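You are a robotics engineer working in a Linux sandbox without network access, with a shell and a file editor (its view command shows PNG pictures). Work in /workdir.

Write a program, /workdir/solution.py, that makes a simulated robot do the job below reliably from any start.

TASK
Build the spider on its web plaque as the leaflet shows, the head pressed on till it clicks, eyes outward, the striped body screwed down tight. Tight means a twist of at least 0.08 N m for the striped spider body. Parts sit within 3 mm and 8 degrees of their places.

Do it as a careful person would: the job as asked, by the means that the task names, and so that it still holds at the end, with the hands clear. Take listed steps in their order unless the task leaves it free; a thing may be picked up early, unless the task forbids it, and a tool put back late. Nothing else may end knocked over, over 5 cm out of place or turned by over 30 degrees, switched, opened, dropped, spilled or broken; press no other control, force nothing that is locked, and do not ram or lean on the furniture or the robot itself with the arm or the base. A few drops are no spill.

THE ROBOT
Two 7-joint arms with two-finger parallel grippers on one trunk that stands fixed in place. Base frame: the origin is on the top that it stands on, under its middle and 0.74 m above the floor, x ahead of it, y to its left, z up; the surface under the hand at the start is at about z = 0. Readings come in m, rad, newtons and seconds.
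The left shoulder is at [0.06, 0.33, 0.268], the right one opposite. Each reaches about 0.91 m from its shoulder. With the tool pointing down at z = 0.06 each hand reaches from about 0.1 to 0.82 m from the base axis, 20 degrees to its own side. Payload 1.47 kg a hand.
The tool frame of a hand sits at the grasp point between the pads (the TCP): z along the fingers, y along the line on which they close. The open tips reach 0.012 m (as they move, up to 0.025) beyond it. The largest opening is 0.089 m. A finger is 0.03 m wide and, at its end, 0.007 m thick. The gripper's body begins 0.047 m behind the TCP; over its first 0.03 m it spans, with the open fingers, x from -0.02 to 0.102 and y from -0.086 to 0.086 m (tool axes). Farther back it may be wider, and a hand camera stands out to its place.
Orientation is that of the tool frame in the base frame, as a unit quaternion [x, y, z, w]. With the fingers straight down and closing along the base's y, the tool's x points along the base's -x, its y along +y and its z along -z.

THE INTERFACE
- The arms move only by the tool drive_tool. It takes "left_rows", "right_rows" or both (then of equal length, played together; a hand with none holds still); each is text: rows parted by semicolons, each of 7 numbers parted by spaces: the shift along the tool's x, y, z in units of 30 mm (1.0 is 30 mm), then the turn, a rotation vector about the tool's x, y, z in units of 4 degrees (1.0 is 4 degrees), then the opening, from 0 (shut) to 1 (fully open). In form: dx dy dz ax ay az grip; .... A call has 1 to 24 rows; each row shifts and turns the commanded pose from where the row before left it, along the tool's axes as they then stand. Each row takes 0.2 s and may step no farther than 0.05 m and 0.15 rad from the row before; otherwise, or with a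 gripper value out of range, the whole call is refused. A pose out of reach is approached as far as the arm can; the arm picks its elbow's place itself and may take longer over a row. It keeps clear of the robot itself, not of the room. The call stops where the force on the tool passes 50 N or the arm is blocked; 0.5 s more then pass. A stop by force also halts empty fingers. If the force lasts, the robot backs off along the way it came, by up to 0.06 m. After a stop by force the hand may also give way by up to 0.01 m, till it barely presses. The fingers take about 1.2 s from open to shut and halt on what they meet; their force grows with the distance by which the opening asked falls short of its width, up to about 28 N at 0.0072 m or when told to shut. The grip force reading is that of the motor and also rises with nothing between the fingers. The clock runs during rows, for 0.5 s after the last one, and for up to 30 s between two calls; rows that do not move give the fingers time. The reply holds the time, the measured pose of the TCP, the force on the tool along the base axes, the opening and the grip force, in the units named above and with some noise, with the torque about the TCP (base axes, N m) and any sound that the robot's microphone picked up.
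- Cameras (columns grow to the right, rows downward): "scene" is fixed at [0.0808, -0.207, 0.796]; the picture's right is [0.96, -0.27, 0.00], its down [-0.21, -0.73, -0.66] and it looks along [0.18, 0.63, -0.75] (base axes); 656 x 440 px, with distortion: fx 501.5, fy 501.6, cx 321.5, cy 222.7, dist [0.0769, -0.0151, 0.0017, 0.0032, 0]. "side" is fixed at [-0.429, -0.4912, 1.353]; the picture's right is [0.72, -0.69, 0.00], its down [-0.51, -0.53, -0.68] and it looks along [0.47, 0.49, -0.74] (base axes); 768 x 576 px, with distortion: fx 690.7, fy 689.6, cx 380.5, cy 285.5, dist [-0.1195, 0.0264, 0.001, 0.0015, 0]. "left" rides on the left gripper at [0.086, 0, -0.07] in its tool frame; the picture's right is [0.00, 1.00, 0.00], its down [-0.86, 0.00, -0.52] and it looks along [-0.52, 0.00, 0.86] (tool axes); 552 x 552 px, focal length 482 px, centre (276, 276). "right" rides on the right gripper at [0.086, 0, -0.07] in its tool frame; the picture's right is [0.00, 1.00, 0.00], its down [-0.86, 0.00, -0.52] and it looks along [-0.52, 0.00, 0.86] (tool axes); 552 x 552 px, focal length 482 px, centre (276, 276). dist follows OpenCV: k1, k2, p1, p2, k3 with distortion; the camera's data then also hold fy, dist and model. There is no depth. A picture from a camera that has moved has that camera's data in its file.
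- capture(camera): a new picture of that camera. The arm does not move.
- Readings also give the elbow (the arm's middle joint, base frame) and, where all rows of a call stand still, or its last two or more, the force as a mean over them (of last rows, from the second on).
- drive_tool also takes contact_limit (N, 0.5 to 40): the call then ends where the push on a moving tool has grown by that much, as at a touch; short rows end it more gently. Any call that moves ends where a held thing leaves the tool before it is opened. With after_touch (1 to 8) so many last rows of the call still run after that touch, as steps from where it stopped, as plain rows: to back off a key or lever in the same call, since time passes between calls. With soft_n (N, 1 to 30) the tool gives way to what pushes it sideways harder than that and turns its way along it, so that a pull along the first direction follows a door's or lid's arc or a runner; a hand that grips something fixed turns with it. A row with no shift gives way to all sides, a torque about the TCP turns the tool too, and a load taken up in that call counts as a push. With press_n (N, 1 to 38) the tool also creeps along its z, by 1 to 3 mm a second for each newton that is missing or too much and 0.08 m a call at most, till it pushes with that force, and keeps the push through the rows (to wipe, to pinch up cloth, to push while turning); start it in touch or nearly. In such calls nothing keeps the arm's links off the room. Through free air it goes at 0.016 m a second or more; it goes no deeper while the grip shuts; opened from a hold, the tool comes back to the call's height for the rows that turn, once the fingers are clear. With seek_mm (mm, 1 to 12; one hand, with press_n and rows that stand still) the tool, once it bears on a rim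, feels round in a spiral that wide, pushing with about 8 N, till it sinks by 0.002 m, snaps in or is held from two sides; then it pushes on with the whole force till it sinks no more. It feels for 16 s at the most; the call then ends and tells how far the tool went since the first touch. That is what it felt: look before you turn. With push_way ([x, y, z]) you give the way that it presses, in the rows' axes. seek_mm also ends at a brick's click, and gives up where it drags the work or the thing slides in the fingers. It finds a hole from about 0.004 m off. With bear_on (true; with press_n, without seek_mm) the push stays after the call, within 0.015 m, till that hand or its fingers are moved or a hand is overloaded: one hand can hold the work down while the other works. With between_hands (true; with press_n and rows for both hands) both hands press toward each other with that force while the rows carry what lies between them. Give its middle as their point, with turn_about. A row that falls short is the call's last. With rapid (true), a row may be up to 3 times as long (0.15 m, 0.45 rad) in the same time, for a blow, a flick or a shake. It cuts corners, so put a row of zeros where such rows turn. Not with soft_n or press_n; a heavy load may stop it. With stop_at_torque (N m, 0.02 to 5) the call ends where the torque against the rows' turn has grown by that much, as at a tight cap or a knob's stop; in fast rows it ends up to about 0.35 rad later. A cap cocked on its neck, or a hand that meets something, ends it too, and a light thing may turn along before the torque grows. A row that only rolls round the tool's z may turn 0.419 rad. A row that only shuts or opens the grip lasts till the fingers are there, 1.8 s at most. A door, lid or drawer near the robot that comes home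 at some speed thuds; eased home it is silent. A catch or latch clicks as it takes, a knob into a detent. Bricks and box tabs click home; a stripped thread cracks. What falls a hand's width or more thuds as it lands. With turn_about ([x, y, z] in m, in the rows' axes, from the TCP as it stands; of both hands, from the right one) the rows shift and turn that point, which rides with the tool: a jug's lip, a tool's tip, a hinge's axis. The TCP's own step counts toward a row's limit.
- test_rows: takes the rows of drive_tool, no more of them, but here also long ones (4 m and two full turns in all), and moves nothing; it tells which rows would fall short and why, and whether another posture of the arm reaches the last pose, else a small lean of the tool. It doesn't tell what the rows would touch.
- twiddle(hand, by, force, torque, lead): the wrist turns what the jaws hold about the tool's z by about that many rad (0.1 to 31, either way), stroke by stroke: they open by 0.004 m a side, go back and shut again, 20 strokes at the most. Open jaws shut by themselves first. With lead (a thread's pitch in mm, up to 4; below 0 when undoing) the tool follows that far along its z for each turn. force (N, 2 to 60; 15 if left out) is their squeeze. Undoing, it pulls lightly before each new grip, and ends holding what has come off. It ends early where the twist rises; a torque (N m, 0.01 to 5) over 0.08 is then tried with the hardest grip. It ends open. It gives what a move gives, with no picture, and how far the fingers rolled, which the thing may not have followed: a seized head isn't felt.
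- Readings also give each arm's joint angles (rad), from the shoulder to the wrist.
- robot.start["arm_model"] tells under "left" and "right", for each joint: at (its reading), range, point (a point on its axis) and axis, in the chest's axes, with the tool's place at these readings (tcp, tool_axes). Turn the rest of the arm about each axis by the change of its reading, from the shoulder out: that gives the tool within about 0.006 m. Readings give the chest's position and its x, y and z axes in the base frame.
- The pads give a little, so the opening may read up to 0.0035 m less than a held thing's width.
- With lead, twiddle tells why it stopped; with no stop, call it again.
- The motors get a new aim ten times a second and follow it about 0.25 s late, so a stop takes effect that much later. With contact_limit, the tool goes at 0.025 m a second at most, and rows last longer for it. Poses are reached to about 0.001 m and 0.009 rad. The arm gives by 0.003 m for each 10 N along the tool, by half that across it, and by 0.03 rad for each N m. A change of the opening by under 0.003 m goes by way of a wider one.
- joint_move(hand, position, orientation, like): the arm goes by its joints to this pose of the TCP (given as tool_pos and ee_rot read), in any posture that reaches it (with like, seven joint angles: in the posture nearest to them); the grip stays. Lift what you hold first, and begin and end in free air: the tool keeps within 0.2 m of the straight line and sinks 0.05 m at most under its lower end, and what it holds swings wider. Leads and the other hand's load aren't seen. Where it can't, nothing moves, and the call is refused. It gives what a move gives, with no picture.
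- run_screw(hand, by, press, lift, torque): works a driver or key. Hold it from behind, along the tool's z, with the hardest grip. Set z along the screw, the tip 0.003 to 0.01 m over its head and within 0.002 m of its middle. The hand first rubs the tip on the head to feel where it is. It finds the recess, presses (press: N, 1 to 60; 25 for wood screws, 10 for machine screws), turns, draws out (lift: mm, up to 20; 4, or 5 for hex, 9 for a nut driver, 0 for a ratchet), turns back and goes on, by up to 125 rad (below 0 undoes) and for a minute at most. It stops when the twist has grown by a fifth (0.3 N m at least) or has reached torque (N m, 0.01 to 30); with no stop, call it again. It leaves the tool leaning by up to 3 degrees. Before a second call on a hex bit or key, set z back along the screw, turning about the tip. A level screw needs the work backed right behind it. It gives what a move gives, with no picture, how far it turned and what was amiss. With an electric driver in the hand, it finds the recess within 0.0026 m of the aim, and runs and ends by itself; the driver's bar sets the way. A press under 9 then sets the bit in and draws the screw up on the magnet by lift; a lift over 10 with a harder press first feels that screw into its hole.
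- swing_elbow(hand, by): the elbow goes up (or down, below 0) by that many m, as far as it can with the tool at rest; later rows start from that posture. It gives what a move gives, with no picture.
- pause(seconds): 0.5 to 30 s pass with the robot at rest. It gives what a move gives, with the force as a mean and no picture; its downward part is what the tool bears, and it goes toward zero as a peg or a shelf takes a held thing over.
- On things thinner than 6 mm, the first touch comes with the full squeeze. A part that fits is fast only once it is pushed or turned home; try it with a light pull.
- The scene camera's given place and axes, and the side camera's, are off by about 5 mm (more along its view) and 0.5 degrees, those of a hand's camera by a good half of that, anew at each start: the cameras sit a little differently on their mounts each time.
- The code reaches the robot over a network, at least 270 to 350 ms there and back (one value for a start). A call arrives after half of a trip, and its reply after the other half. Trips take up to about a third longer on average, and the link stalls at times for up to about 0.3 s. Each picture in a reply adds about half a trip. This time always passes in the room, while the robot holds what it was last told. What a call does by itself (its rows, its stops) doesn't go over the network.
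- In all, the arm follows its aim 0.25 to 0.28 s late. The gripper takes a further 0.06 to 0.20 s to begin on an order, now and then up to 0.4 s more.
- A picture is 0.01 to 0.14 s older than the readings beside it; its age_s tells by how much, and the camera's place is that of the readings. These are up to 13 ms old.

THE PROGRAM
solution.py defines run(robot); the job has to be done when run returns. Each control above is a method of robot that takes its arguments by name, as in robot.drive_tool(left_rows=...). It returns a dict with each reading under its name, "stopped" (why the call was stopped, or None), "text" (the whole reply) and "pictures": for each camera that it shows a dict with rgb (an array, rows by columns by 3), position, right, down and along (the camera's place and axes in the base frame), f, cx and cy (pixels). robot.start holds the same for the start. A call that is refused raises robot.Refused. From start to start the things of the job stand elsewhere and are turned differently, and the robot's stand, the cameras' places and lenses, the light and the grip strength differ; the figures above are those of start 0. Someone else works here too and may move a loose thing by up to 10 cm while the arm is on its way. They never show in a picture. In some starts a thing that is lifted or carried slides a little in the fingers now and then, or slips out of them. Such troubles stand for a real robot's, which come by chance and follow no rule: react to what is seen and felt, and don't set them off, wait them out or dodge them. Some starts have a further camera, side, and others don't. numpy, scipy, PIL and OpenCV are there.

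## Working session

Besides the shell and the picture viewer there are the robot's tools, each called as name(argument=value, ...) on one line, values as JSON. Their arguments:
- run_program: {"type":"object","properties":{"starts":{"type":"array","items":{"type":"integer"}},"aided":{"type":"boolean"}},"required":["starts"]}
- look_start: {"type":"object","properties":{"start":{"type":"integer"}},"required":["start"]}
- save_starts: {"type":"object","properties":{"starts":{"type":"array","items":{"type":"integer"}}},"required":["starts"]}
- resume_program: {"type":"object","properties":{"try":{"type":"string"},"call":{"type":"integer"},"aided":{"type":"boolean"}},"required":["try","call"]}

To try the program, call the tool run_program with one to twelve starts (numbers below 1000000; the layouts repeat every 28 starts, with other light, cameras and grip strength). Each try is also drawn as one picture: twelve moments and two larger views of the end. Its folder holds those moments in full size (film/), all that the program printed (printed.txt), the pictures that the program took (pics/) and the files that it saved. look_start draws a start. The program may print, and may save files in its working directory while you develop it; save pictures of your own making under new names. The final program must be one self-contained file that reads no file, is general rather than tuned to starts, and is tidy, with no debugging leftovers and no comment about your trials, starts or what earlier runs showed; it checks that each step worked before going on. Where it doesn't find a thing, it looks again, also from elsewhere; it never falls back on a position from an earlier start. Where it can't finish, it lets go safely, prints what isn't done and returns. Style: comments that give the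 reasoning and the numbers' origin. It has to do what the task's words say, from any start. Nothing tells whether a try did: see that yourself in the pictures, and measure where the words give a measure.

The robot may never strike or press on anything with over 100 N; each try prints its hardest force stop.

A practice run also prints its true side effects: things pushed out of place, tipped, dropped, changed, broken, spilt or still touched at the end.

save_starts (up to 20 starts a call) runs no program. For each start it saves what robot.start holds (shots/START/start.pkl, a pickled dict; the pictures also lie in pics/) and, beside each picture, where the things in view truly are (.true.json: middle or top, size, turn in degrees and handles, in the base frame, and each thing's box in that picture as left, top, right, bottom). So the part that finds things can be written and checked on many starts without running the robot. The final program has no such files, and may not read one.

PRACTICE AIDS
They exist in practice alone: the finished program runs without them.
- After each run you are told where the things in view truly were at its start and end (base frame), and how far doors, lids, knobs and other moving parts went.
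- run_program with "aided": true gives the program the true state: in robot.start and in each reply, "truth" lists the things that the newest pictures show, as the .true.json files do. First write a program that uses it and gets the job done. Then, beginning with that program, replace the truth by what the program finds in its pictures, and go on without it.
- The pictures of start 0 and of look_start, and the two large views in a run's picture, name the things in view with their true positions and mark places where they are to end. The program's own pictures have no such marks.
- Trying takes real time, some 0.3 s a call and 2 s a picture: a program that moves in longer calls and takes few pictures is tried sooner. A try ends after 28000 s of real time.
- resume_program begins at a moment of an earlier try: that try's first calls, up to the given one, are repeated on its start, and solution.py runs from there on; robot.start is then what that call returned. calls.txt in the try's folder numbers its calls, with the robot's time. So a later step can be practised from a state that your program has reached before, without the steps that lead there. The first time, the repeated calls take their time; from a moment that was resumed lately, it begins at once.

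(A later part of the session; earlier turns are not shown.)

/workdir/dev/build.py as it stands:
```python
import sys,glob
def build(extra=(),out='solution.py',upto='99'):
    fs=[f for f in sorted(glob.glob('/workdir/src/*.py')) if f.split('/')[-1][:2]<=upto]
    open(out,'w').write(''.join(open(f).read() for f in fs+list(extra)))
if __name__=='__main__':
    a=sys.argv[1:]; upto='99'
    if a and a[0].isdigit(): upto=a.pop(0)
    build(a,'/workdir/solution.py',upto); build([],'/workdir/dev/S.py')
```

```bash
cd /workdir; cut -c1-230 runs/038_start222/log.txt | sed -n 1,110p; cat runs/037_start222/printed.txt; cut -c1-250 runs/037_start222/calls.txt | sed -n 1,30p
```

```text
    2 room 0.492 [array([460., 160.,   0.,   0.,   0.,   2.]), array([ 676., -264.,    0.,    0.,    0.,   -6.])]
   31 [0] calibrated [-0.7  0.7 -4.6 -0.4 -0.6  0.5] [283.3 153.7   0.    0.    0.    0.3] 0.26
   33 [1] notice [('long', 0.84, 424, 223, 35), ('head', 0.36, 412, 320, 13)]
   39 [2] notice [('short', 0.93, 272, -90, 30), ('long', 0.93, 402, 315, 35), ('short', 0.9, 145, 214, 30), ('long', 0.86, 426, 223, 35), ('body', 0.81, 395, -48, 20), ('short', 0.49, 266, -49, 7), ('head', 0.37, 134, -16, 13), (
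   53 [3] notice [('short', 0.93, 272, -88, 30), ('short', 0.9, 145, 214, 30), ('long', 0.86, 426, 223, 35), ('short', 0.76, 264, -29, 31), ('head', 0.36, 74, 3, 13), ('head', 0.36, 146, 207, 13), ('long', 0.3, 83, 36, 36)]
   66 [4] notice [('long', 0.98, 112, 124, 37), ('long', 0.94, 133, -23, 35), ('head', 0.87, 40, 175, 13), ('short', 0.87, 135, -114, 30), ('short', 0.86, 146, 213, 30), ('head', 0.37, 134, -16, 13), ('head', 0.36, 74, 3, 13), ('l
   67 room 0.492 [array([460., 160.,   0.,   0.,   0.,   2.]), array([ 676., -264.,    0.,    0.,    0.,   -6.])]
   80 [5] notice [('long', 0.98, 112, 124, 37), ('head', 0.91, 40, 175, 13), ('head', 0.3, 133, 221, 13)]
  122 [6] fetch head [ 40.2 174.8   0.    0.1  -0.1  99.9] slant 0.087 grasp [  2.    0.   30.  173.9  46.6  -0. ] q [ 0.887 -0.361  0.634  2.826 -2.787 -0.646  0.321] change [ 0.7  0.4  0.  -0.  -0.1 -0.4] 0.736
  127 shut 0.028 [-0.7  0.5  0.  -0.  -0.1  0. ] [0.  0.4 0.1]
  134 refused [ 0.876 -0.422  0.614  2.819 -2.772 -0.712  0.278] [ 1.25  0.49 -0.65  1.63 -2.82 -1.13  0.16] [0.022] rows: None
  136 refused [ 0.876 -0.422  0.614  2.819 -2.772 -0.712  0.278] [ 1.25  0.49 -0.65  1.63 -2.82 -1.13  0.68] [0.022] rows: None
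  138 refused [ 0.876 -0.422  0.614  2.819 -2.772 -0.712  0.278] [ 1.24  0.49 -0.64  1.62 -2.83 -1.13 -0.36] [0.022] rows: None
  140 refused [ 0.876 -0.422  0.614  2.819 -2.772 -0.712  0.278] [ 1.26  0.5  -0.66  1.63 -2.81 -1.13  1.2 ] [0.022] rows: None
  142 refused [ 0.876 -0.422  0.614  2.819 -2.772 -0.712  0.278] [ 1.25  0.49 -0.65  1.63 -2.82 -1.13  0.52] [0.022] rows: None
  144 refused [ 0.876 -0.422  0.614  2.819 -2.772 -0.712  0.278] [ 1.24  0.49 -0.64  1.63 -2.83 -1.13 -0.  ] [0.022] rows: None
  144 SETBACK there is no room to put it down
  147 refused [ 0.876 -0.422  0.614  2.819 -2.772 -0.712  0.278] [ 1.25  0.49 -0.65  1.63 -2.82 -1.13  0.16] [0.022] rows: None
  149 refused [ 0.876 -0.422  0.614  2.819 -2.772 -0.712  0.278] [ 1.25  0.49 -0.65  1.63 -2.82 -1.13  0.68] [0.022] rows: None
  153 refused [ 0.876 -0.422  0.614  2.819 -2.772 -0.712  0.278] [ 1.24  0.49 -0.64  1.62 -2.83 -1.13 -0.36] [0.022] rows: None
  154 refused [ 0.876 -0.422  0.614  2.819 -2.772 -0.712  0.278] [ 1.26  0.5  -0.66  1.63 -2.81 -1.13  1.2 ] [0.022] rows: None
  157 refused [ 0.876 -0.422  0.614  2.819 -2.772 -0.712  0.278] [ 1.25  0.49 -0.65  1.63 -2.82 -1.13  0.52] [0.022] rows: None
  159 refused [ 0.876 -0.422  0.614  2.819 -2.772 -0.712  0.278] [ 1.24  0.49 -0.64  1.63 -2.83 -1.13 -0.  ] [0.022] rows: None
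  159 SETBACK there is no room to put it down
  163 refused [ 0.876 -0.422  0.614  2.819 -2.772 -0.712  0.278] [ 1.25  0.49 -0.65  1.63 -2.82 -1.13  0.16] [0.022] rows: None
  165 refused [ 0.876 -0.422  0.614  2.819 -2.772 -0.712  0.278] [ 1.25  0.49 -0.65  1.63 -2.82 -1.13  0.68] [0.022] rows: None
  167 refused [ 0.876 -0.422  0.614  2.819 -2.772 -0.712  0.278] [ 1.24  0.49 -0.64  1.62 -2.83 -1.13 -0.36] [0.022] rows: None
  169 refused [ 0.876 -0.422  0.614  2.819 -2.772 -0.712  0.278] [ 1.26  0.5  -0.66  1.63 -2.81 -1.13  1.2 ] [0.022] rows: None
  172 refused [ 0.876 -0.422  0.614  2.819 -2.772 -0.712  0.278] [ 1.25  0.49 -0.65  1.63 -2.82 -1.13  0.52] [0.022] rows: None
  175 refused [ 0.876 -0.422  0.614  2.819 -2.772 -0.712  0.278] [ 1.24  0.49 -0.64  1.63 -2.83 -1.13 -0.  ] [0.022] rows: None
  175 SETBACK there is no room to put it down
  179 refused [ 0.876 -0.422  0.614  2.819 -2.772 -0.712  0.278] [ 1.25  0.49 -0.65  1.63 -2.82 -1.13  0.16] [0.022] rows: None
  182 refused [ 0.876 -0.422  0.614  2.819 -2.772 -0.712  0.278] [ 1.25  0.49 -0.65  1.63 -2.82 -1.13  0.68] [0.022] rows: None
  183 refused [ 0.876 -0.422  0.614  2.819 -2.772 -0.712  0.278] [ 1.24  0.49 -0.64  1.62 -2.83 -1.13 -0.36] [0.022] rows: None
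  186 refused [ 0.876 -0.422  0.614  2.819 -2.772 -0.712  0.278] [ 1.26  0.5  -0.66  1.63 -2.81 -1.13  1.2 ] [0.022] rows: None
  188 refused [ 0.876 -0.422  0.614  2.819 -2.772 -0.712  0.278] [ 1.25  0.49 -0.65  1.63 -2.82 -1.13  0.52] [0.022] rows: None
  191 refused [ 0.876 -0.422  0.614  2.819 -2.772 -0.712  0.278] [ 1.24  0.49 -0.64  1.63 -2.83 -1.13 -0.  ] [0.022] rows: None
  191 SETBACK there is no room to put it down
  195 refused [ 0.876 -0.422  0.614  2.819 -2.772 -0.712  0.278] [ 1.25  0.49 -0.65  1.63 -2.82 -1.13  0.16] [0.022] rows: None
  198 refused [ 0.876 -0.422  0.614  2.819 -2.772 -0.712  0.278] [ 1.25  0.49 -0.65  1.63 -2.82 -1.13  0.68] [0.022] rows: None
  201 refused [ 0.876 -0.422  0.614  2.819 -2.772 -0.712  0.278] [ 1.24  0.49 -0.64  1.62 -2.83 -1.13 -0.36] [0.022] rows: None
  203 refused [ 0.876 -0.422  0.614  2.819 -2.772 -0.712  0.278] [ 1.26  0.5  -0.66  1.63 -2.81 -1.13  1.2 ] [0.022] rows: None
  208 refused [ 0.876 -0.422  0.614  2.819 -2.772 -0.712  0.278] [ 1.25  0.49 -0.65  1.63 -2.82 -1.13  0.52] [0.022] rows: None
  211 refused [ 0.876 -0.422  0.614  2.819 -2.772 -0.712  0.278] [ 1.24  0.49 -0.64  1.63 -2.83 -1.13 -0.  ] [0.022] rows: None
  211 SETBACK there is no room to put it down
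  217 refused [ 0.876 -0.422  0.614  2.819 -2.772 -0.712  0.278] [ 1.25  0.49 -0.65  1.63 -2.82 -1.13  0.16] [0.022] rows: None
  221 refused [ 0.876 -0.422  0.614  2.819 -2.772 -0.712  0.278] [ 1.25  0.49 -0.65  1.63 -2.82 -1.13  0.68] [0.022] rows: None
  223 refused [ 0.876 -0.422  0.614  2.819 -2.772 -0.712  0.278] [ 1.24  0.49 -0.64  1.62 -2.83 -1.13 -0.36] [0.022] rows: None
  225 refused [ 0.876 -0.422  0.614  2.819 -2.772 -0.712  0.278] [ 1.26  0.5  -0.66  1.63 -2.81 -1.13  1.2 ] [0.022] rows: None
  228 refused [ 0.876 -0.422  0.614  2.819 -2.772 -0.712  0.278] [ 1.25  0.49 -0.65  1.63 -2.82 -1.13  0.52] [0.022] rows: None
  230 refused [ 0.876 -0.422  0.614  2.819 -2.772 -0.712  0.278] [ 1.24  0.49 -0.64  1.63 -2.83 -1.13 -0.  ] [0.022] rows: None
  230 SETBACK there is no room to put it down
  234 refused [ 0.876 -0.422  0.614  2.819 -2.772 -0.712  0.278] [ 1.25  0.49 -0.65  1.63 -2.82 -1.13  0.16] [0.022] rows: None
  237 refused [ 0.876 -0.422  0.614  2.819 -2.772 -0.712  0.278] [ 1.25  0.49 -0.65  1.63 -2.82 -1.13  0.68] [0.022] rows: None
  239 refused [ 0.876 -0.422  0.614  2.819 -2.772 -0.712  0.278] [ 1.24  0.49 -0.64  1.62 -2.83 -1.13 -0.36] [0.022] rows: None
  242 refused [ 0.876 -0.422  0.614  2.819 -2.772 -0.712  0.278] [ 1.26  0.5  -0.66  1.63 -2.81 -1.13  1.2 ] [0.022] rows: None
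  245 refused [ 0.876 -0.422  0.614  2.819 -2.772 -0.712  0.278] [ 1.25  0.49 -0.65  1.63 -2.82 -1.13  0.52] [0.022] rows: None
  248 refused [ 0.876 -0.422  0.614  2.819 -2.772 -0.712  0.278] [ 1.24  0.49 -0.64  1.63 -2.83 -1.13 -0.  ] [0.022] rows: None
  248 SETBACK there is no room to put it down
  253 refused [ 0.876 -0.422  0.614  2.819 -2.772 -0.712  0.278] [ 1.25  0.49 -0.65  1.63 -2.82 -1.13  0.16] [0.022] rows: None
  256 refused [ 0.876 -0.422  0.614  2.819 -2.772 -0.712  0.278] [ 1.25  0.49 -0.65  1.63 -2.82 -1.13  0.68] [0.022] rows: None
  259 refused [ 0.876 -0.422  0.614  2.819 -2.772 -0.712  0.278] [ 1.24  0.49 -0.64  1.62 -2.83 -1.13 -0.36] [0.022] rows: None
  261 refused [ 0.876 -0.422  0.614  2.819 -2.772 -0.712  0.278] [ 1.26  0.5  -0.66  1.63 -2.81 -1.13  1.2 ] [0.022] rows: None
  263 refused [ 0.876 -0.422  0.614  2.819 -2.772 -0.712  0.278] [ 1.25  0.49 -0.65  1.63 -2.82 -1.13  0.52] [0.022] rows: None
  266 refused [ 0.876 -0.422  0.614  2.819 -2.772 -0.712  0.278] [ 1.24  0.49 -0.64  1.63 -2.83 -1.13 -0.  ] [0.022] rows: None
  266 SETBACK there is no room to put it down
  269 refused [ 0.876 -0.422  0.614  2.819 -2.772 -0.712  0.278] [ 1.25  0.49 -0.65  1.63 -2.82 -1.13  0.16] [0.022] rows: None
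  272 refused [ 0.876 -0.422  0.614  2.819 -2.772 -0.712  0.278] [ 1.25  0.49 -0.65  1.63 -2.82 -1.13  0.68] [0.022] rows: None
  273 refused [ 0.876 -0.422  0.614  2.819 -2.772 -0.712  0.278] [ 1.24  0.49 -0.64  1.62 -2.83 -1.13 -0.36] [0.022] rows: None
  276 refused [ 0.876 -0.422  0.614  2.819 -2.772 -0.712  0.278] [ 1.26  0.5  -0.66  1.63 -2.81 -1.13  1.2 ] [0.022] rows: None
  278 refused [ 0.876 -0.422  0.614  2.819 -2.772 -0.712  0.278] [ 1.25  0.49 -0.65  1.63 -2.82 -1.13  0.52] [0.022] rows: None
  281 refused [ 0.876 -0.422  0.614  2.819 -2.772 -0.712  0.278] [ 1.24  0.49 -0.64  1.63 -2.83 -1.13 -0.  ] [0.022] rows: None
  281 SETBACK there is no room to put it down
  285 refused [ 0.876 -0.422  0.614  2.819 -2.772 -0.712  0.278] [ 1.25  0.49 -0.65  1.63 -2.82 -1.13  0.16] [0.022] rows: None
  289 refused [ 0.876 -0.422  0.614  2.819 -2.772 -0.712  0.278] [ 1.25  0.49 -0.65  1.63 -2.82 -1.13  0.68] [0.022] rows: None
  291 refused [ 0.876 -0.422  0.614  2.819 -2.772 -0.712  0.278] [ 1.24  0.49 -0.64  1.62 -2.83 -1.13 -0.36] [0.022] rows: None
  294 refused [ 0.876 -0.422  0.614  2.819 -2.772 -0.712  0.278] [ 1.26  0.5  -0.66  1.63 -2.81 -1.13  1.2 ] [0.022] rows: None
  297 refused [ 0.876 -0.422  0.614  2.819 -2.772 -0.712  0.278] [ 1.25  0.49 -0.65  1.63 -2.82 -1.13  0.52] [0.022] rows: None
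  301 refused [ 0.876 -0.422  0.614  2.819 -2.772 -0.712  0.278] [ 1.24  0.49 -0.64  1.63 -2.83 -1.13 -0.  ] [0.022] rows: None
  301 SETBACK there is no room to put it down
  308 refused [ 0.876 -0.422  0.614  2.819 -2.772 -0.712  0.278] [ 1.25  0.49 -0.65  1.63 -2.82 -1.13  0.16] [0.022] rows: None
  311 refused [ 0.876 -0.422  0.614  2.819 -2.772 -0.712  0.278] [ 1.25  0.49 -0.65  1.63 -2.82 -1.13  0.68] [0.022] rows: None
  313 refused [ 0.876 -0.422  0.614  2.819 -2.772 -0.712  0.278] [ 1.24  0.49 -0.64  1.62 -2.83 -1.13 -0.36] [0.022] rows: None
  316 refused [ 0.876 -0.422  0.614  2.819 -2.772 -0.712  0.278] [ 1.26  0.5  -0.66  1.63 -2.81 -1.13  1.2 ] [0.022] rows: None
  320 refused [ 0.876 -0.422  0.614  2.819 -2.772 -0.712  0.278] [ 1.25  0.49 -0.65  1.63 -2.82 -1.13  0.52] [0.022] rows: None
  324 refused [ 0.876 -0.422  0.614  2.819 -2.772 -0.712  0.278] [ 1.24  0.49 -0.64  1.63 -2.83 -1.13 -0.  ] [0.022] rows: None
  324 SETBACK there is no room to put it down
  327 refused [ 0.876 -0.422  0.614  2.819 -2.772 -0.712  0.278] [ 1.25  0.49 -0.65  1.63 -2.82 -1.13  0.16] [0.022] rows: None
  329 refused [ 0.876 -0.422  0.614  2.819 -2.772 -0.712  0.278] [ 1.25  0.49 -0.65  1.63 -2.82 -1.13  0.68] [0.022] rows: None
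  331 refused [ 0.876 -0.422  0.614  2.819 -2.772 -0.712  0.278] [ 1.24  0.49 -0.64  1.62 -2.83 -1.13 -0.36] [0.022] rows: None
  334 refused [ 0.876 -0.422  0.614  2.819 -2.772 -0.712  0.278] [ 1.26  0.5  -0.66  1.63 -2.81 -1.13  1.2 ] [0.022] rows: None
  336 refused [ 0.876 -0.422  0.614  2.819 -2.772 -0.712  0.278] [ 1.25  0.49 -0.65  1.63 -2.82 -1.13  0.52] [0.022] rows: None
  338 refused [ 0.876 -0.422  0.614  2.819 -2.772 -0.712  0.278] [ 1.24  0.49 -0.64  1.63 -2.83 -1.13 -0.  ] [0.022] rows: None
  338 SETBACK there is no room to put it down
  341 refused [ 0.876 -0.422  0.614  2.819 -2.772 -0.712  0.278] [ 1.25  0.49 -0.65  1.63 -2.82 -1.13  0.16] [0.022] rows: None
  343 refused [ 0.876 -0.422  0.614  2.819 -2.772 -0.712  0.278] [ 1.25  0.49 -0.65  1.63 -2.82 -1.13  0.68] [0.022] rows: None
  345 refused [ 0.876 -0.422  0.614  2.819 -2.772 -0.712  0.278] [ 1.24  0.49 -0.64  1.62 -2.83 -1.13 -0.36] [0.022] rows: None
  347 refused [ 0.876 -0.422  0.614  2.819 -2.772 -0.712  0.278] [ 1.26  0.5  -0.66  1.63 -2.81 -1.13  1.2 ] [0.022] rows: None
  350 refused [ 0.876 -0.422  0.614  2.819 -2.772 -0.712  0.278] [ 1.25  0.49 -0.65  1.63 -2.82 -1.13  0.52] [0.022] rows: None
  351 refused [ 0.876 -0.422  0.614  2.819 -2.772 -0.712  0.278] [ 1.24  0.49 -0.64  1.63 -2.83 -1.13 -0.  ] [0.022] rows: None
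  351 SETBACK there is no room to put it down
  354 refused [ 0.876 -0.422  0.614  2.819 -2.772 -0.712  0.278] [ 1.25  0.49 -0.65  1.63 -2.82 -1.13  0.16] [0.022] rows: None
  356 refused [ 0.876 -0.422  0.614  2.819 -2.772 -0.712  0.278] [ 1.25  0.49 -0.65  1.63 -2.82 -1.13  0.68] [0.022] rows: None
  358 refused [ 0.876 -0.422  0.614  2.819 -2.772 -0.712  0.278] [ 1.24  0.49 -0.64  1.62 -2.83 -1.13 -0.36] [0.022] rows: None
  360 refused [ 0.876 -0.422  0.614  2.819 -2.772 -0.712  0.278] [ 1.26  0.5  -0.66  1.63 -2.81 -1.13  1.2 ] [0.022] rows: None
  362 refused [ 0.876 -0.422  0.614  2.819 -2.772 -0.712  0.278] [ 1.25  0.49 -0.65  1.63 -2.82 -1.13  0.52] [0.022] rows: None
  364 refused [ 0.876 -0.422  0.614  2.819 -2.772 -0.712  0.278] [ 1.24  0.49 -0.64  1.63 -2.83 -1.13 -0.  ] [0.022] rows: None
  364 SETBACK there is no room to put it down
  367 refused [ 0.876 -0.422  0.614  2.819 -2.772 -0.712  0.278] [ 1.25  0.49 -0.65  1.63 -2.82 -1.13  0.16] [0.022] rows: None
  369 refused [ 0.876 -0.422  0.614  2.819 -2.772 -0.712  0.278] [ 1.25  0.49 -0.65  1.63 -2.82 -1.13  0.68] [0.022] rows: None
Trying again, as the arm met something on its way.
The spider is built.  Its body bore a twist of 0.43 N m.
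1 3.0 s joint_move
2 4.8 s drive_tool
3 7.5 s joint_move
4 7.9 s capture
5 11.2 s joint_move
6 11.5 s capture
7 15.0 s joint_move
8 15.4 s capture
9 19.8 s joint_move
10 20.2 s capture
11 30.4 s joint_move
12 30.7 s capture
13 36.2 s joint_move
14 36.5 s capture
15 43.0 s joint_move
16 43.4 s capture
17 54.2 s drive_tool
18 59.4 s joint_move
19 62.1 s joint_move
20 64.6 s joint_move
21 65.8 s joint_move
22 68.7 s joint_move
23 71.2 s joint_move
24 73.0 s joint_move
25 73.3 s capture
26 76.3 s drive_tool
27 78.2 s drive_tool
28 79.9 s drive_tool
29 81.0 s drive_tool
30 83.5 s joint_move
```

```bash
cd /workdir; grep -h -i "refus" runs/*/log.txt runs/*/calls.txt runs/*/printed.txt 2>/dev/null | grep -v "rows: None" | sed 's/^ *[0-9]* //' | cut -c1-330 | sort | uniq -c | sort -rn | head -30; echo; grep -c "" runs/038_start222/calls.txt; sed -n 15,40p runs/038_start222/calls.txt
```

```text
     87 refused it found no way there; nothing moved [ 1.721  0.124 -1.213  2.257 -1.92  -0.325  1.197] [ 2.11  0.22 -1.    2.38 -0.11  0.69 -1.31] [0.039]
     87 refused it found no way there; nothing moved [ 1.721  0.124 -1.213  2.257 -1.92  -0.325  1.197] [ 1.55  0.14 -0.44  2.37 -0.31  0.72 -1.16] [0.039]
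     87 refused it found no way there; nothing moved [ 1.721  0.124 -1.213  2.257 -1.92  -0.325  1.197] [ 1.46  0.19 -0.68  2.2  -1.    0.33  0.42] [0.132]
     87 refused it found no way there; nothing moved [ 1.721  0.124 -1.213  2.257 -1.92  -0.325  1.197] [ 1.39  0.21 -0.3   2.24 -0.19  0.87 -0.76] [0.039]
     87 refused it found no way there; nothing moved [ 1.721  0.124 -1.213  2.257 -1.92  -0.325  1.197] [ 1.35  0.2  -0.6   2.19 -0.95  0.34  0.62] [0.127]
      1 refused it found no way there; nothing moved [-0.817 -0.469  0.019  2.515 -2.34  -0.738 -0.829] [-0.89 -0.47  0.26  2.95 -2.95 -0.66  1.98] [0.004]
      1 refused it found no way there; nothing moved [-0.737 -0.414 -0.091  2.656 -2.206 -0.604 -1.066] [-0.91 -0.47  0.28  2.95 -2.94 -0.66 -1.18] [0.003]
      1 refused it found no way there; nothing moved [-0.737 -0.41  -0.089  2.655 -2.206 -0.604 -1.063] [-0.91 -0.47  0.28  2.95 -2.94 -0.66 -1.18] [0.003]
      1 refused it found no way there; nothing moved [-0.43 -0.49  0.76  2.79 -1.21  0.02  1.46] [0.06]
      1 refused it found no way there; nothing moved [-0.35 -0.43  0.59  2.79 -1.22  0.01  1.42] [0.07]
      1 refused it found no way there; nothing moved [-0.25 -0.44  0.55  2.8  -1.37  0.01  1.58] [0.07]
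      1 refused it found no way there; nothing moved [-0.16 -0.42  0.38  2.79 -1.35  0.    1.52] [0.08]
      1 refused it found no way there; nothing moved [-0.05 -0.43  0.34  2.79 -1.5   0.02  1.68] [0.09]
      1 refused it found no way there; nothing moved [ 2.136 -0.415  0.209  2.728 -0.344  1.677 -0.679] [ 2.19  0.39 -0.81  3.08 -1.8   2.43 -1.55] [0.006]
      1 refused it found no way there; nothing moved [ 1.754  0.463 -1.632  2.522 -1.787 -0.326  0.628] [ 1.68 -0.01 -0.55  2.29 -0.32  0.95 -1.13] [0.098]
      1 refused it found no way there; nothing moved [ 1.754  0.463 -1.632  2.522 -1.787 -0.326  0.628] [ 1.63  0.28 -1.02  2.34 -0.98  0.38 -0.06] [0.026]
      1 refused it found no way there; nothing moved [ 1.721  0.124 -1.213  2.257 -1.92  -0.325  1.197] [ 1.38  0.2  -0.63  2.19 -0.94  0.34  0.62] [0.126]
      1 refused it found no way there; nothing moved [ 1.623  0.127 -1.141  2.44  -1.323 -0.286  0.559] [ 2.17  0.26 -1.06  2.37 -0.04  0.71 -1.31] [0.039]
      1 refused it found no way there; nothing moved [ 1.623  0.127 -1.141  2.44  -1.323 -0.286  0.559] [ 2.13  0.24 -1.02  2.37 -0.09  0.7  -1.31] [0.039]
      1 refused it found no way there; nothing moved [ 1.623  0.127 -1.141  2.44  -1.323 -0.286  0.559] [ 1.59  0.14 -0.48  2.37 -0.29  0.72 -1.15] [0.039]
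      1 refused it found no way there; nothing moved [ 1.623  0.127 -1.141  2.44  -1.323 -0.286  0.559] [ 1.43  0.21 -0.34  2.24 -0.17  0.88 -0.76] [0.039]
      1 refused it found no way there; nothing moved [ 1.623  0.127 -1.141  2.44  -1.323 -0.286  0.559] [ 1.29  0.26 -0.25  2.15 -0.04  0.98 -0.35] [0.039]
      1 refused it found no way there; nothing moved [ 1.623  0.127 -1.141  2.44  -1.323 -0.286  0.559] [ 1.23  0.26 -0.18  2.15 -0.07  0.98 -0.36] [0.039]
      1 refused it found no way there; nothing moved [ 1.623  0.127 -1.141  2.44  -1.323 -0.286  0.559] [ 1.    0.13  0.11  2.35 -0.4   0.76 -1.04] [0.039]
      1 refused it found no way there; nothing moved [ 0.688 -0.81  -0.237  2.789  1.932 -0.993 -0.175] [ 0.63 -0.71 -0.69  3.01  2.53 -0.81 -2.98] [0.004]
      1 refused it found no way there; nothing moved [ 0.688 -0.81  -0.237  2.789  1.932 -0.993 -0.175] [ 0.29 -0.55 -0.5   2.97  2.75 -0.71 -0.19] [0.005]
      1 refused it found no way there; nothing moved [ 0.688 -0.81  -0.237  2.789  1.932 -0.993 -0.175] [ 0.23 -0.54 -0.46  2.97  2.78 -0.7   2.9 ] [0.006]
      1 refused it found no way there; nothing moved [ 0.66  -0.744 -0.227  2.955  1.782 -0.894  0.08 ] [ 0.61 -0.7  -0.68  3.01  2.54 -0.81  0.14] [0.005]
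      1 refused it found no way there; nothing moved [ 0.529  0.133 -1.199  2.581 -2.597 -0.969 -1.019] [ 1.82  0.7  -2.36  2.65 -2.88 -1.19 -1.18] [0.01]
      1 refused it found no way there; nothing moved [ 0.48  -0.937 -0.501  2.566  2.066 -0.611 -0.087] [-0.05 -0.47 -0.28  2.95  2.93 -0.66 -0.49] [0.004]

31
15 39.3 s joint_move
16 39.7 s capture
17 49.3 s drive_tool
18 55.0 s joint_move
19 57.8 s joint_move
20 60.2 s joint_move
21 61.6 s joint_move
22 64.6 s joint_move
23 66.8 s joint_move
24 67.1 s capture
25 70.3 s drive_tool
26 72.0 s drive_tool
27 73.6 s drive_tool
28 74.8 s drive_tool
29 437.4 s drive_tool
30 438.8 s drive_tool
31 440.5 s drive_tool
```

```bash
cd /workdir; sed -n 260,362p src/70_build.py; for r in runs/03[3-8]_*; do n=$(grep -c "refused" $r/log.txt 2>/dev/null); [ "$n" != "0" ] && [ -n "$n" ] && echo $r $n; done; grep -h -E "leant|blocked" runs/0[23]*/log.txt | cut -c1-300 | head -20
```

```text
            self.refusals = 2
            try:
                self.measure_hold(sight.look())
            except Slipped:
                raise
            except Setback:
                pass                      # put down as it is, it can be looked at from all sides
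            poses = sorted(self.standing_poses([(0, spot)], (0,)), key=lambda p: p[0])
            T = next((T for _, T in poses if arm.clear_to(T, **how) is not None), None)
            if T is not None:
                break
        else:
            raise Setback("there is no room to put it down")
        arm.move(shift(z=0.012) @ T, step=0.015, contact_limit=5)
        arm.move(shift(z=-4 * MM) @ T, step=2 * MM, contact_limit=2)
        log("set down", kind, six(T @ self.held), six(inverse(T) @ arm.tool), arm.force)
        sight.loose.append(Part(kind, arm.tool @ self.held, 0.6))
        sight.tumbled |= {kind} if lean(arm.tool @ self.held) > 0.2 else set()
        self.detours += 1
        self.let_go(OPEN[kind])
        arm.move(arm.tool @ shift(z=-HOVER), step=0.015)

    # Putting it in its place

    def line_up(self, number):
        """Bring the held part just over its seat, as the camera sees both.  Gives the tool's pose with it home."""
        arm, sight, kind, shape = self.arm, self.sight, self.kind, SHAPES[self.kind]
        for _ in range(4):
            T = arm.enter(self.seat_poses(number, self.held), over, **self.at_seat(kind))
            if T is None:
                break
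            seat = inverse(sight.plaque) @ T @ self.held
            view = sight.look()
            self.measure_hold(view)
            if not sight.track_plaque(view, [(shape, view.tool @ self.held)]):
                sight.locate_plaque((shape, self.held))
                continue
            T = sight.plaque @ seat @ inverse(self.held)
            if slant(T) > 40 * DEG:
                break
            if arm.clear_to(T, **self.at_seat(kind)) is None:
                continue
            if not arm.move(shift(z=ENTRY[kind] + 5 * MM) @ T, step=0.012, contact_limit=3):
                raise Setback("something is in the way")
            view = sight.look()
            if not sight.track_plaque(view, [(shape, view.tool @ self.held)]):
                self.rise()
                continue
            T = sight.plaque @ seat @ inverse(self.held)
            arm.settle(shift(z=ENTRY[kind] + 3 * MM) @ T)
            return T
        self.refusals = 2
        raise Setback("it cannot be brought to its place when held so")

    def put_on(self, number):
        """Push the held part home; for the body, down to where its thread begins."""
        arm, sight, kind = self.arm, self.sight, self.kind
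        home = self.line_up(number)
        self.refusals += 1
        down = dict(push_way=(home[:3, :3].T @ (0, 0, -1)).tolist())
        within = {"body": THREAD + 2.5 * MM, "head": 8 * MM}.get(kind, 4.5 * MM)     # the head first rests on its catch

        def height():
            return arm.tool[2, 3] - home[2, 3]

        log("lined up", kind, six(inverse(home) @ arm.tool))
        for _ in range(3):                # pressing lightly, the hand comes down by about 1.2 mm a row
            arm.drive(arm.still(15), press_n=3, **down)
            if arm.force[2] > 1.5 or height() < within:
                break
        log("lowered", height() * 1000, arm.force)
        if height() > within:
            arm.drive(arm.still(3), press_n=4, seek_mm=3, **down)      # it bears on the rim: feel for the hole
            log("sought", height() * 1000, arm.force)
        clicked = False
        if height() < ENTRY[kind] - 3 * MM:
            for push in (PUSH[kind], 30) if kind == "head" else (PUSH[kind],):
                clicked = clicked or "heard: snap" in arm.drive(arm.still(6), press_n=push, **down)["text"]
                log("pushed", height() * 1000, arm.force, clicked)
        if height() > within or kind == "head" and not clicked and height() > 0.5 * MM:
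            raise Setback("it does not go home")
        sight.seated.append(number)
        self.detours = 0
        self.let_go(RELEASE[kind])
        arm.move(shift(z=HOVER) @ arm.tool, step=0.01)
        if kind == "head":
            self.clicked = clicked
            self.straighten()
        elif kind != "body":
            self.check(sight.look(), [number])

    def seat_error(self, view, number):
        """How far the part is off this seat, along and about its own axes, and the share of its outline that fits."""
        sight, (kind, seat) = self.sight, SEATS[number]
        if view is None or not sight.track_plaque(view):
            view = sight.locate_plaque()
        others = [m for i, m in zip(sight.seated, sight.mounted()) if i != number]
        guesses = [sight.plaque @ seat @ spin(z=a * DEG) for a in ((0, -9, 9) if kind == "head" else (0,))]
        T, share = best_fit(kind, [view], guesses, [.0015] * 3 + [.03, .03, .1], others)
        off = change_between(sight.plaque @ seat, T, SHAPES[kind].pivot)
        log("check", number, off * np.r_[[1000] * 3, [1 / DEG] * 3], share, view=view, kind=kind, T=T)
        return off, share

runs/033_start158 1
runs/035_start169 1
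runs/035_start173 4
runs/036_start205 1
runs/036_start208 1
runs/036_start211 2
runs/038_start222 414
runs/038_start250 2
  726   reply 491.6 stopped (left hand): the arm was blocked (forearm on something outside); the commanded pose is now the measured one the left forearm leant on something, up to 24 N|stops so far: 1|stopped (left hand): the arm was blocked (forearm on something outside); the commanded pose is now t
 3469   reply 2320.0 stopped (left hand): the arm was blocked (upper arm on something outside); the commanded pose is now the measured one the left upper arm leant on something, up to 43 N|hardest press of base, trunk or arm so far: 43 N|stops so far: 1|stopped (left hand): the arm was blocked (uppe
```

```bash
cd /workdir; python3 dev/build.py; cat dev/S.py | head -5; cat dev/t27.py | head -40; grep -h "refused" runs/03[3-8]*/log.txt | grep -v "0.876 -0.422" | cut -c1-220
```

```text
"""Build the toy spider on its web plaque: the head, the short legs, the long legs, and last the body.

The left arm does the work, guided by its own camera, which is first calibrated against the web.  The parts are found
by fitting their known shapes to the pictures.  Each is measured again in the fingers, pushed into its place and
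checked there.  The body is then turned stroke by stroke till the wrist's sensor reads the twist.  A part that slips
# random resting poses of each kind all over the table, also against wall and leaflet: is there a way to take it?
from t26 import *
kind=sys.argv[1];rng=np.random.default_rng(int(sys.argv[2]));bad=0
for i in range(int(sys.argv[3])):
    s=int(rng.integers(28));b=builder(s);arm,sight=b.arm,b.sight
    sight.loose=[];sight.bare[:]=True
    leaf=b.room.leaflets[0] if b.room.leaflets else None
    if kind in SOCKETS: T=on_table(kind,spin(z=rng.uniform(0,7))@spin(x=rng.choice([-1,1])*np.pi/2))
    else: T=on_table(kind,spin(z=rng.uniform(0,7))@spin(y=rng.choice([55,83,95,122,150,175])*DEG)@spin(z=rng.uniform(0,7)))
    mode=rng.choice(['wall','leaf','col','any'])
    for _ in range(1000):
        p=np.array([rng.uniform(.02,.6),rng.uniform(-.1,.9),0]);c=apply(shift(*p)@T,SHAPES[kind].corners)
        f=b.room.free(c).min();col=np.linalg.norm(c[:,:2]-[.06,.33],axis=1).min()-.063;pl=np.linalg.norm(c[:,:2]-sight.plaque[:2,3],axis=1).min()-.094
        if min(f,col,pl,np.linalg.norm(c[:,:2],axis=1).min()-.06)<0 or p[0]>b.room.front-.18: continue
        w=b.room.wall-c[:,1].max()
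        if mode=='any' or mode=='wall' and w<.012 or mode=='leaf' and f<.012 and w>.05 or mode=='col' and col<.012: break
    part=Part(kind,shift(*p)@T,.9);sight.loose=[part];b.room.things=sight.things();number=[k for k,_ in SEATS].index(kind);t0=time.time()
    for k,(opening, margin, around) in enumerate(((OPEN[kind], 2.5 * MM, back_and_up), (OPEN[kind] - 4 * MM, 0, back_only),(RELEASE[kind] + 3 * MM, -2 * MM, back_and_up))):
        how=dict(gap=opening,margin=margin,things=sight.things(but=part),floor=(1 if kind=='head' else 2.5)*MM-margin)
        poses=b.grasp_poses(part,number,how)
        w=next(arm.ways_in([p[:2] for p in poses],around,**how),None)
        if w: break
    c=w and next(np.min(p[0]) for p in poses if p[1] is w[1])
    print(kind,s,mode,(p*1000).round()[:2],'lean',round(lean(T)/DEG),'NONE %d'%len(poses) if not w else f'pass{k} cost {c:.0f} slant {slant(w[1])/DEG:.0f}',f'{time.time()-t0:.0f}s',flush=True)
  693 refused [-0.517 -0.525  0.592  2.801 -2.758 -0.831  0.773] [ 1.15  0.27 -0.85  2.01 -2.89 -0.97 -0.34] [0.025] rows: None
  641 refused [ 1.911 -0.651 -0.487  2.733  2.8   -1.038 -0.457] [-0.27  0.47  0.68  1.88  2.77 -0.91  0.02] [0.014] rows: None
  679 refused [-0.066 -0.672 -0.567  2.773  2.704 -0.899  0.237] [-0.06 -0.74 -0.51  2.67  2.75 -1.07  0.22] [0.002] rows: [-0.065 -0.745 -0.507  2.669  2.753 -1.075  0.223]
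  681 refused [-0.07  -0.714 -0.536  2.733  2.726 -0.981  0.232] [-0.05 -0.78 -0.44  2.49  2.81 -1.29  0.21] [0.006] rows: [-0.05  -0.779 -0.441  2.488  2.81  -1.29   0.208]
  691 refused [ 0.105 -0.379 -0.133  2.756  2.641 -1.206  2.609] [-0.14 -0.79 -0.48  3.    2.54 -0.71  2.21] [0.011] rows: [-0.044 -0.834 -0.524  3.011  2.467 -0.753  2.321]
  696 refused [ 0.211 -0.979 -0.651  3.051  2.292 -0.908  2.588] [-0.42 -0.69 -0.36  2.96  2.75 -0.62  1.88] [0.011] rows: None
 1387 refused [ 1.99  -0.394 -1.667  2.22   0.74   0.635  0.524] [ 2.71  0.66 -2.    2.66  1.45  0.89  1.22] [0.026] rows: [ 1.417 -0.344 -0.645  2.771  0.521  0.219  1.807]
 1103 refused [-0.182 -0.002  0.51   2.337  2.674 -0.925  1.524] [ 0.6  -0.45 -0.8   2.72  2.69 -0.8   2.56] [0.014] rows: None
  294 refused [ 1.166 -0.756 -0.159  2.866  0.098  1.525 -2.759] [ 1.06 -0.61 -0.08  2.8  -0.16  1.39 -0.15] [0.026] rows: [ 0.488 -0.685  0.485  2.8    0.109  1.382 -0.451]
  315 refused [ 0.506 -0.75   0.421  2.693  0.07   1.555 -0.476] [ 0.95 -0.34 -0.01  2.79 -0.47  1.08  2.54] [0.015] rows: [-0.219 -0.916  1.275  2.794  0.461  1.074  1.758]
  150 refused [ 0.086 -0.552  0.552  2.522 -2.609 -0.351 -0.356] [ 1.09  0.23 -0.54  2.34 -2.8  -0.86  0.3 ] [0.026] rows: None
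  152 refused [ 0.086 -0.552  0.552  2.522 -2.609 -0.351 -0.356] [ 0.63  0.2  -0.03  2.33 -2.93 -0.84  0.45] [0.018] rows: None
```

```bash
cd /workdir; cat dev/build.py; cat dev/smoke.py | head -60; grep -B3 -A3 -E "leant" runs/0[23]*/log.txt | cut -c1-700
```

```text
import sys,glob
def build(extra=(),out='solution.py',upto='99'):
    fs=[f for f in sorted(glob.glob('/workdir/src/*.py')) if f.split('/')[-1][:2]<=upto]
    open(out,'w').write(''.join(open(f).read() for f in fs+list(extra)))
if __name__=='__main__':
    a=sys.argv[1:]; upto='99'
    if a and a[0].isdigit(): upto=a.pop(0)
    build(a,'/workdir/solution.py',upto); build([],'/workdir/dev/S.py')
from feas2 import *
b=builder(4);sight=b.sight;arm=b.arm
sight.bare[:]=True
for kind in SHAPES:
    part=[p for p in sight.loose if p.kind==kind][0];number=[k for k,_ in SEATS].index(kind)
    how=dict(gap=OPEN[kind],margin=2.5*MM,things=sight.things(but=part),floor=0)
    poses=b.grasp_poses(part,number,how);c,T,g=min(poses,key=lambda p:np.min(p[0]))
    b.kind,b.held=kind,inverse(g.held);sp=b.standing_poses(b.free_spots());print(kind,len(poses),c,len(sp))
    b.kind=None
print(len(b.screwing_ways(dict(b.at_seat("body"),things=np.zeros((0,4)),margin=5*MM))))
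runs/026_start54/log.txt-  688 [55] notice [('long', 0.94, 134, -22, 35)]
runs/026_start54/log.txt-  712 [56] fetch long [135.3   8.    0.3   0.2   0.3 -92.9] cost [ 6.332 10.369] slant 33.114 grasp [  45.4    0.    47.3   -0.  -150.    -0. ] q [ 1.4    0.428 -0.084  1.888  0.082  1.405  2.731] change [ 0.2 -0.2  0.  -0.1  0.   0.1] 0.683
runs/026_start54/log.txt-  715 shut 0.013 [-0.5 -0.2 -0.3 -0.1  0.1  0. ] [-0.5  0.7  0.2]
runs/026_start54/log.txt:  726   reply 491.6 stopped (left hand): the arm was blocked (forearm on something outside); the commanded pose is now the measured one the left forearm leant on something, up to 24 N|stops so far: 1|stopped (left hand): the arm was blocked (forearm on something outside); the commanded pose is now the measured one [0.323 0.139 0.147] [-0.1  0.3  0.3] 0.013 [ 0.66 -0.38 -0.11  2.66  0.12  0.86 -1.33]
runs/026_start54/log.txt-  727   reply 492.9 None stops so far: 1 [0.317 0.123 0.146] [-0.4 -0.8  0.2] 0.013 [ 0.74 -0.3  -0.15  2.58  0.13  0.94 -1.08]
runs/026_start54/log.txt-  727 SETBACK the arm met something on its way
runs/026_start54/log.txt-  730   reply 496.1 None stops so far: 1 [0.275 0.061 0.136] [-0.8 -0.3  0.5] 0.013 [ 0.94  0.09 -0.16  2.2   0.19  1.34  0.11]
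--
runs/029_start71/log.txt- 3426 [177] notice [('long', 0.89, 71, 417, 35)]
runs/029_start71/log.txt- 3446 [178] notice [('long', 0.85, 71, 418, 35)]
runs/029_start71/log.txt- 3451 no route [ 0.168 -0.712 -1.023  2.742  2.623 -1.185 -2.445] [-0.83 -0.66 -1.11  2.86  2.65 -0.83 -1.73]
runs/029_start71/log.txt: 3469   reply 2320.0 stopped (left hand): the arm was blocked (upper arm on something outside); the commanded pose is now the measured one the left upper arm leant on something, up to 43 N|hardest press of base, trunk or arm so far: 43 N|stops so far: 1|stopped (left hand): the arm was blocked (upper arm on something outside); the commanded pose is now the measured one [-0.442  0.302  0.366] [0.4 0.8 0.1] 0.03 [-1.39  0.66 -1.74  2.73  0.3  -0.87 -0.3 ]
runs/029_start71/log.txt- 3470   reply 2321.3 None hardest press of base, trunk or arm so far: 43 N|stops so far: 1 [-0.431  0.309  0.337] [0.5 0.5 0.1] 0.03 [-1.36  0.53 -1.63  2.76  0.5  -0.91 -0.52]
runs/029_start71/log.txt- 3470 SETBACK the arm met something on its way
runs/029_start71/log.txt- 3476 no route [-1.358  0.532 -1.627  2.759  0.496 -0.906 -0.524] [-0.92 -0.65  0.01  2.95 -0.16  1.25  2.84]
```

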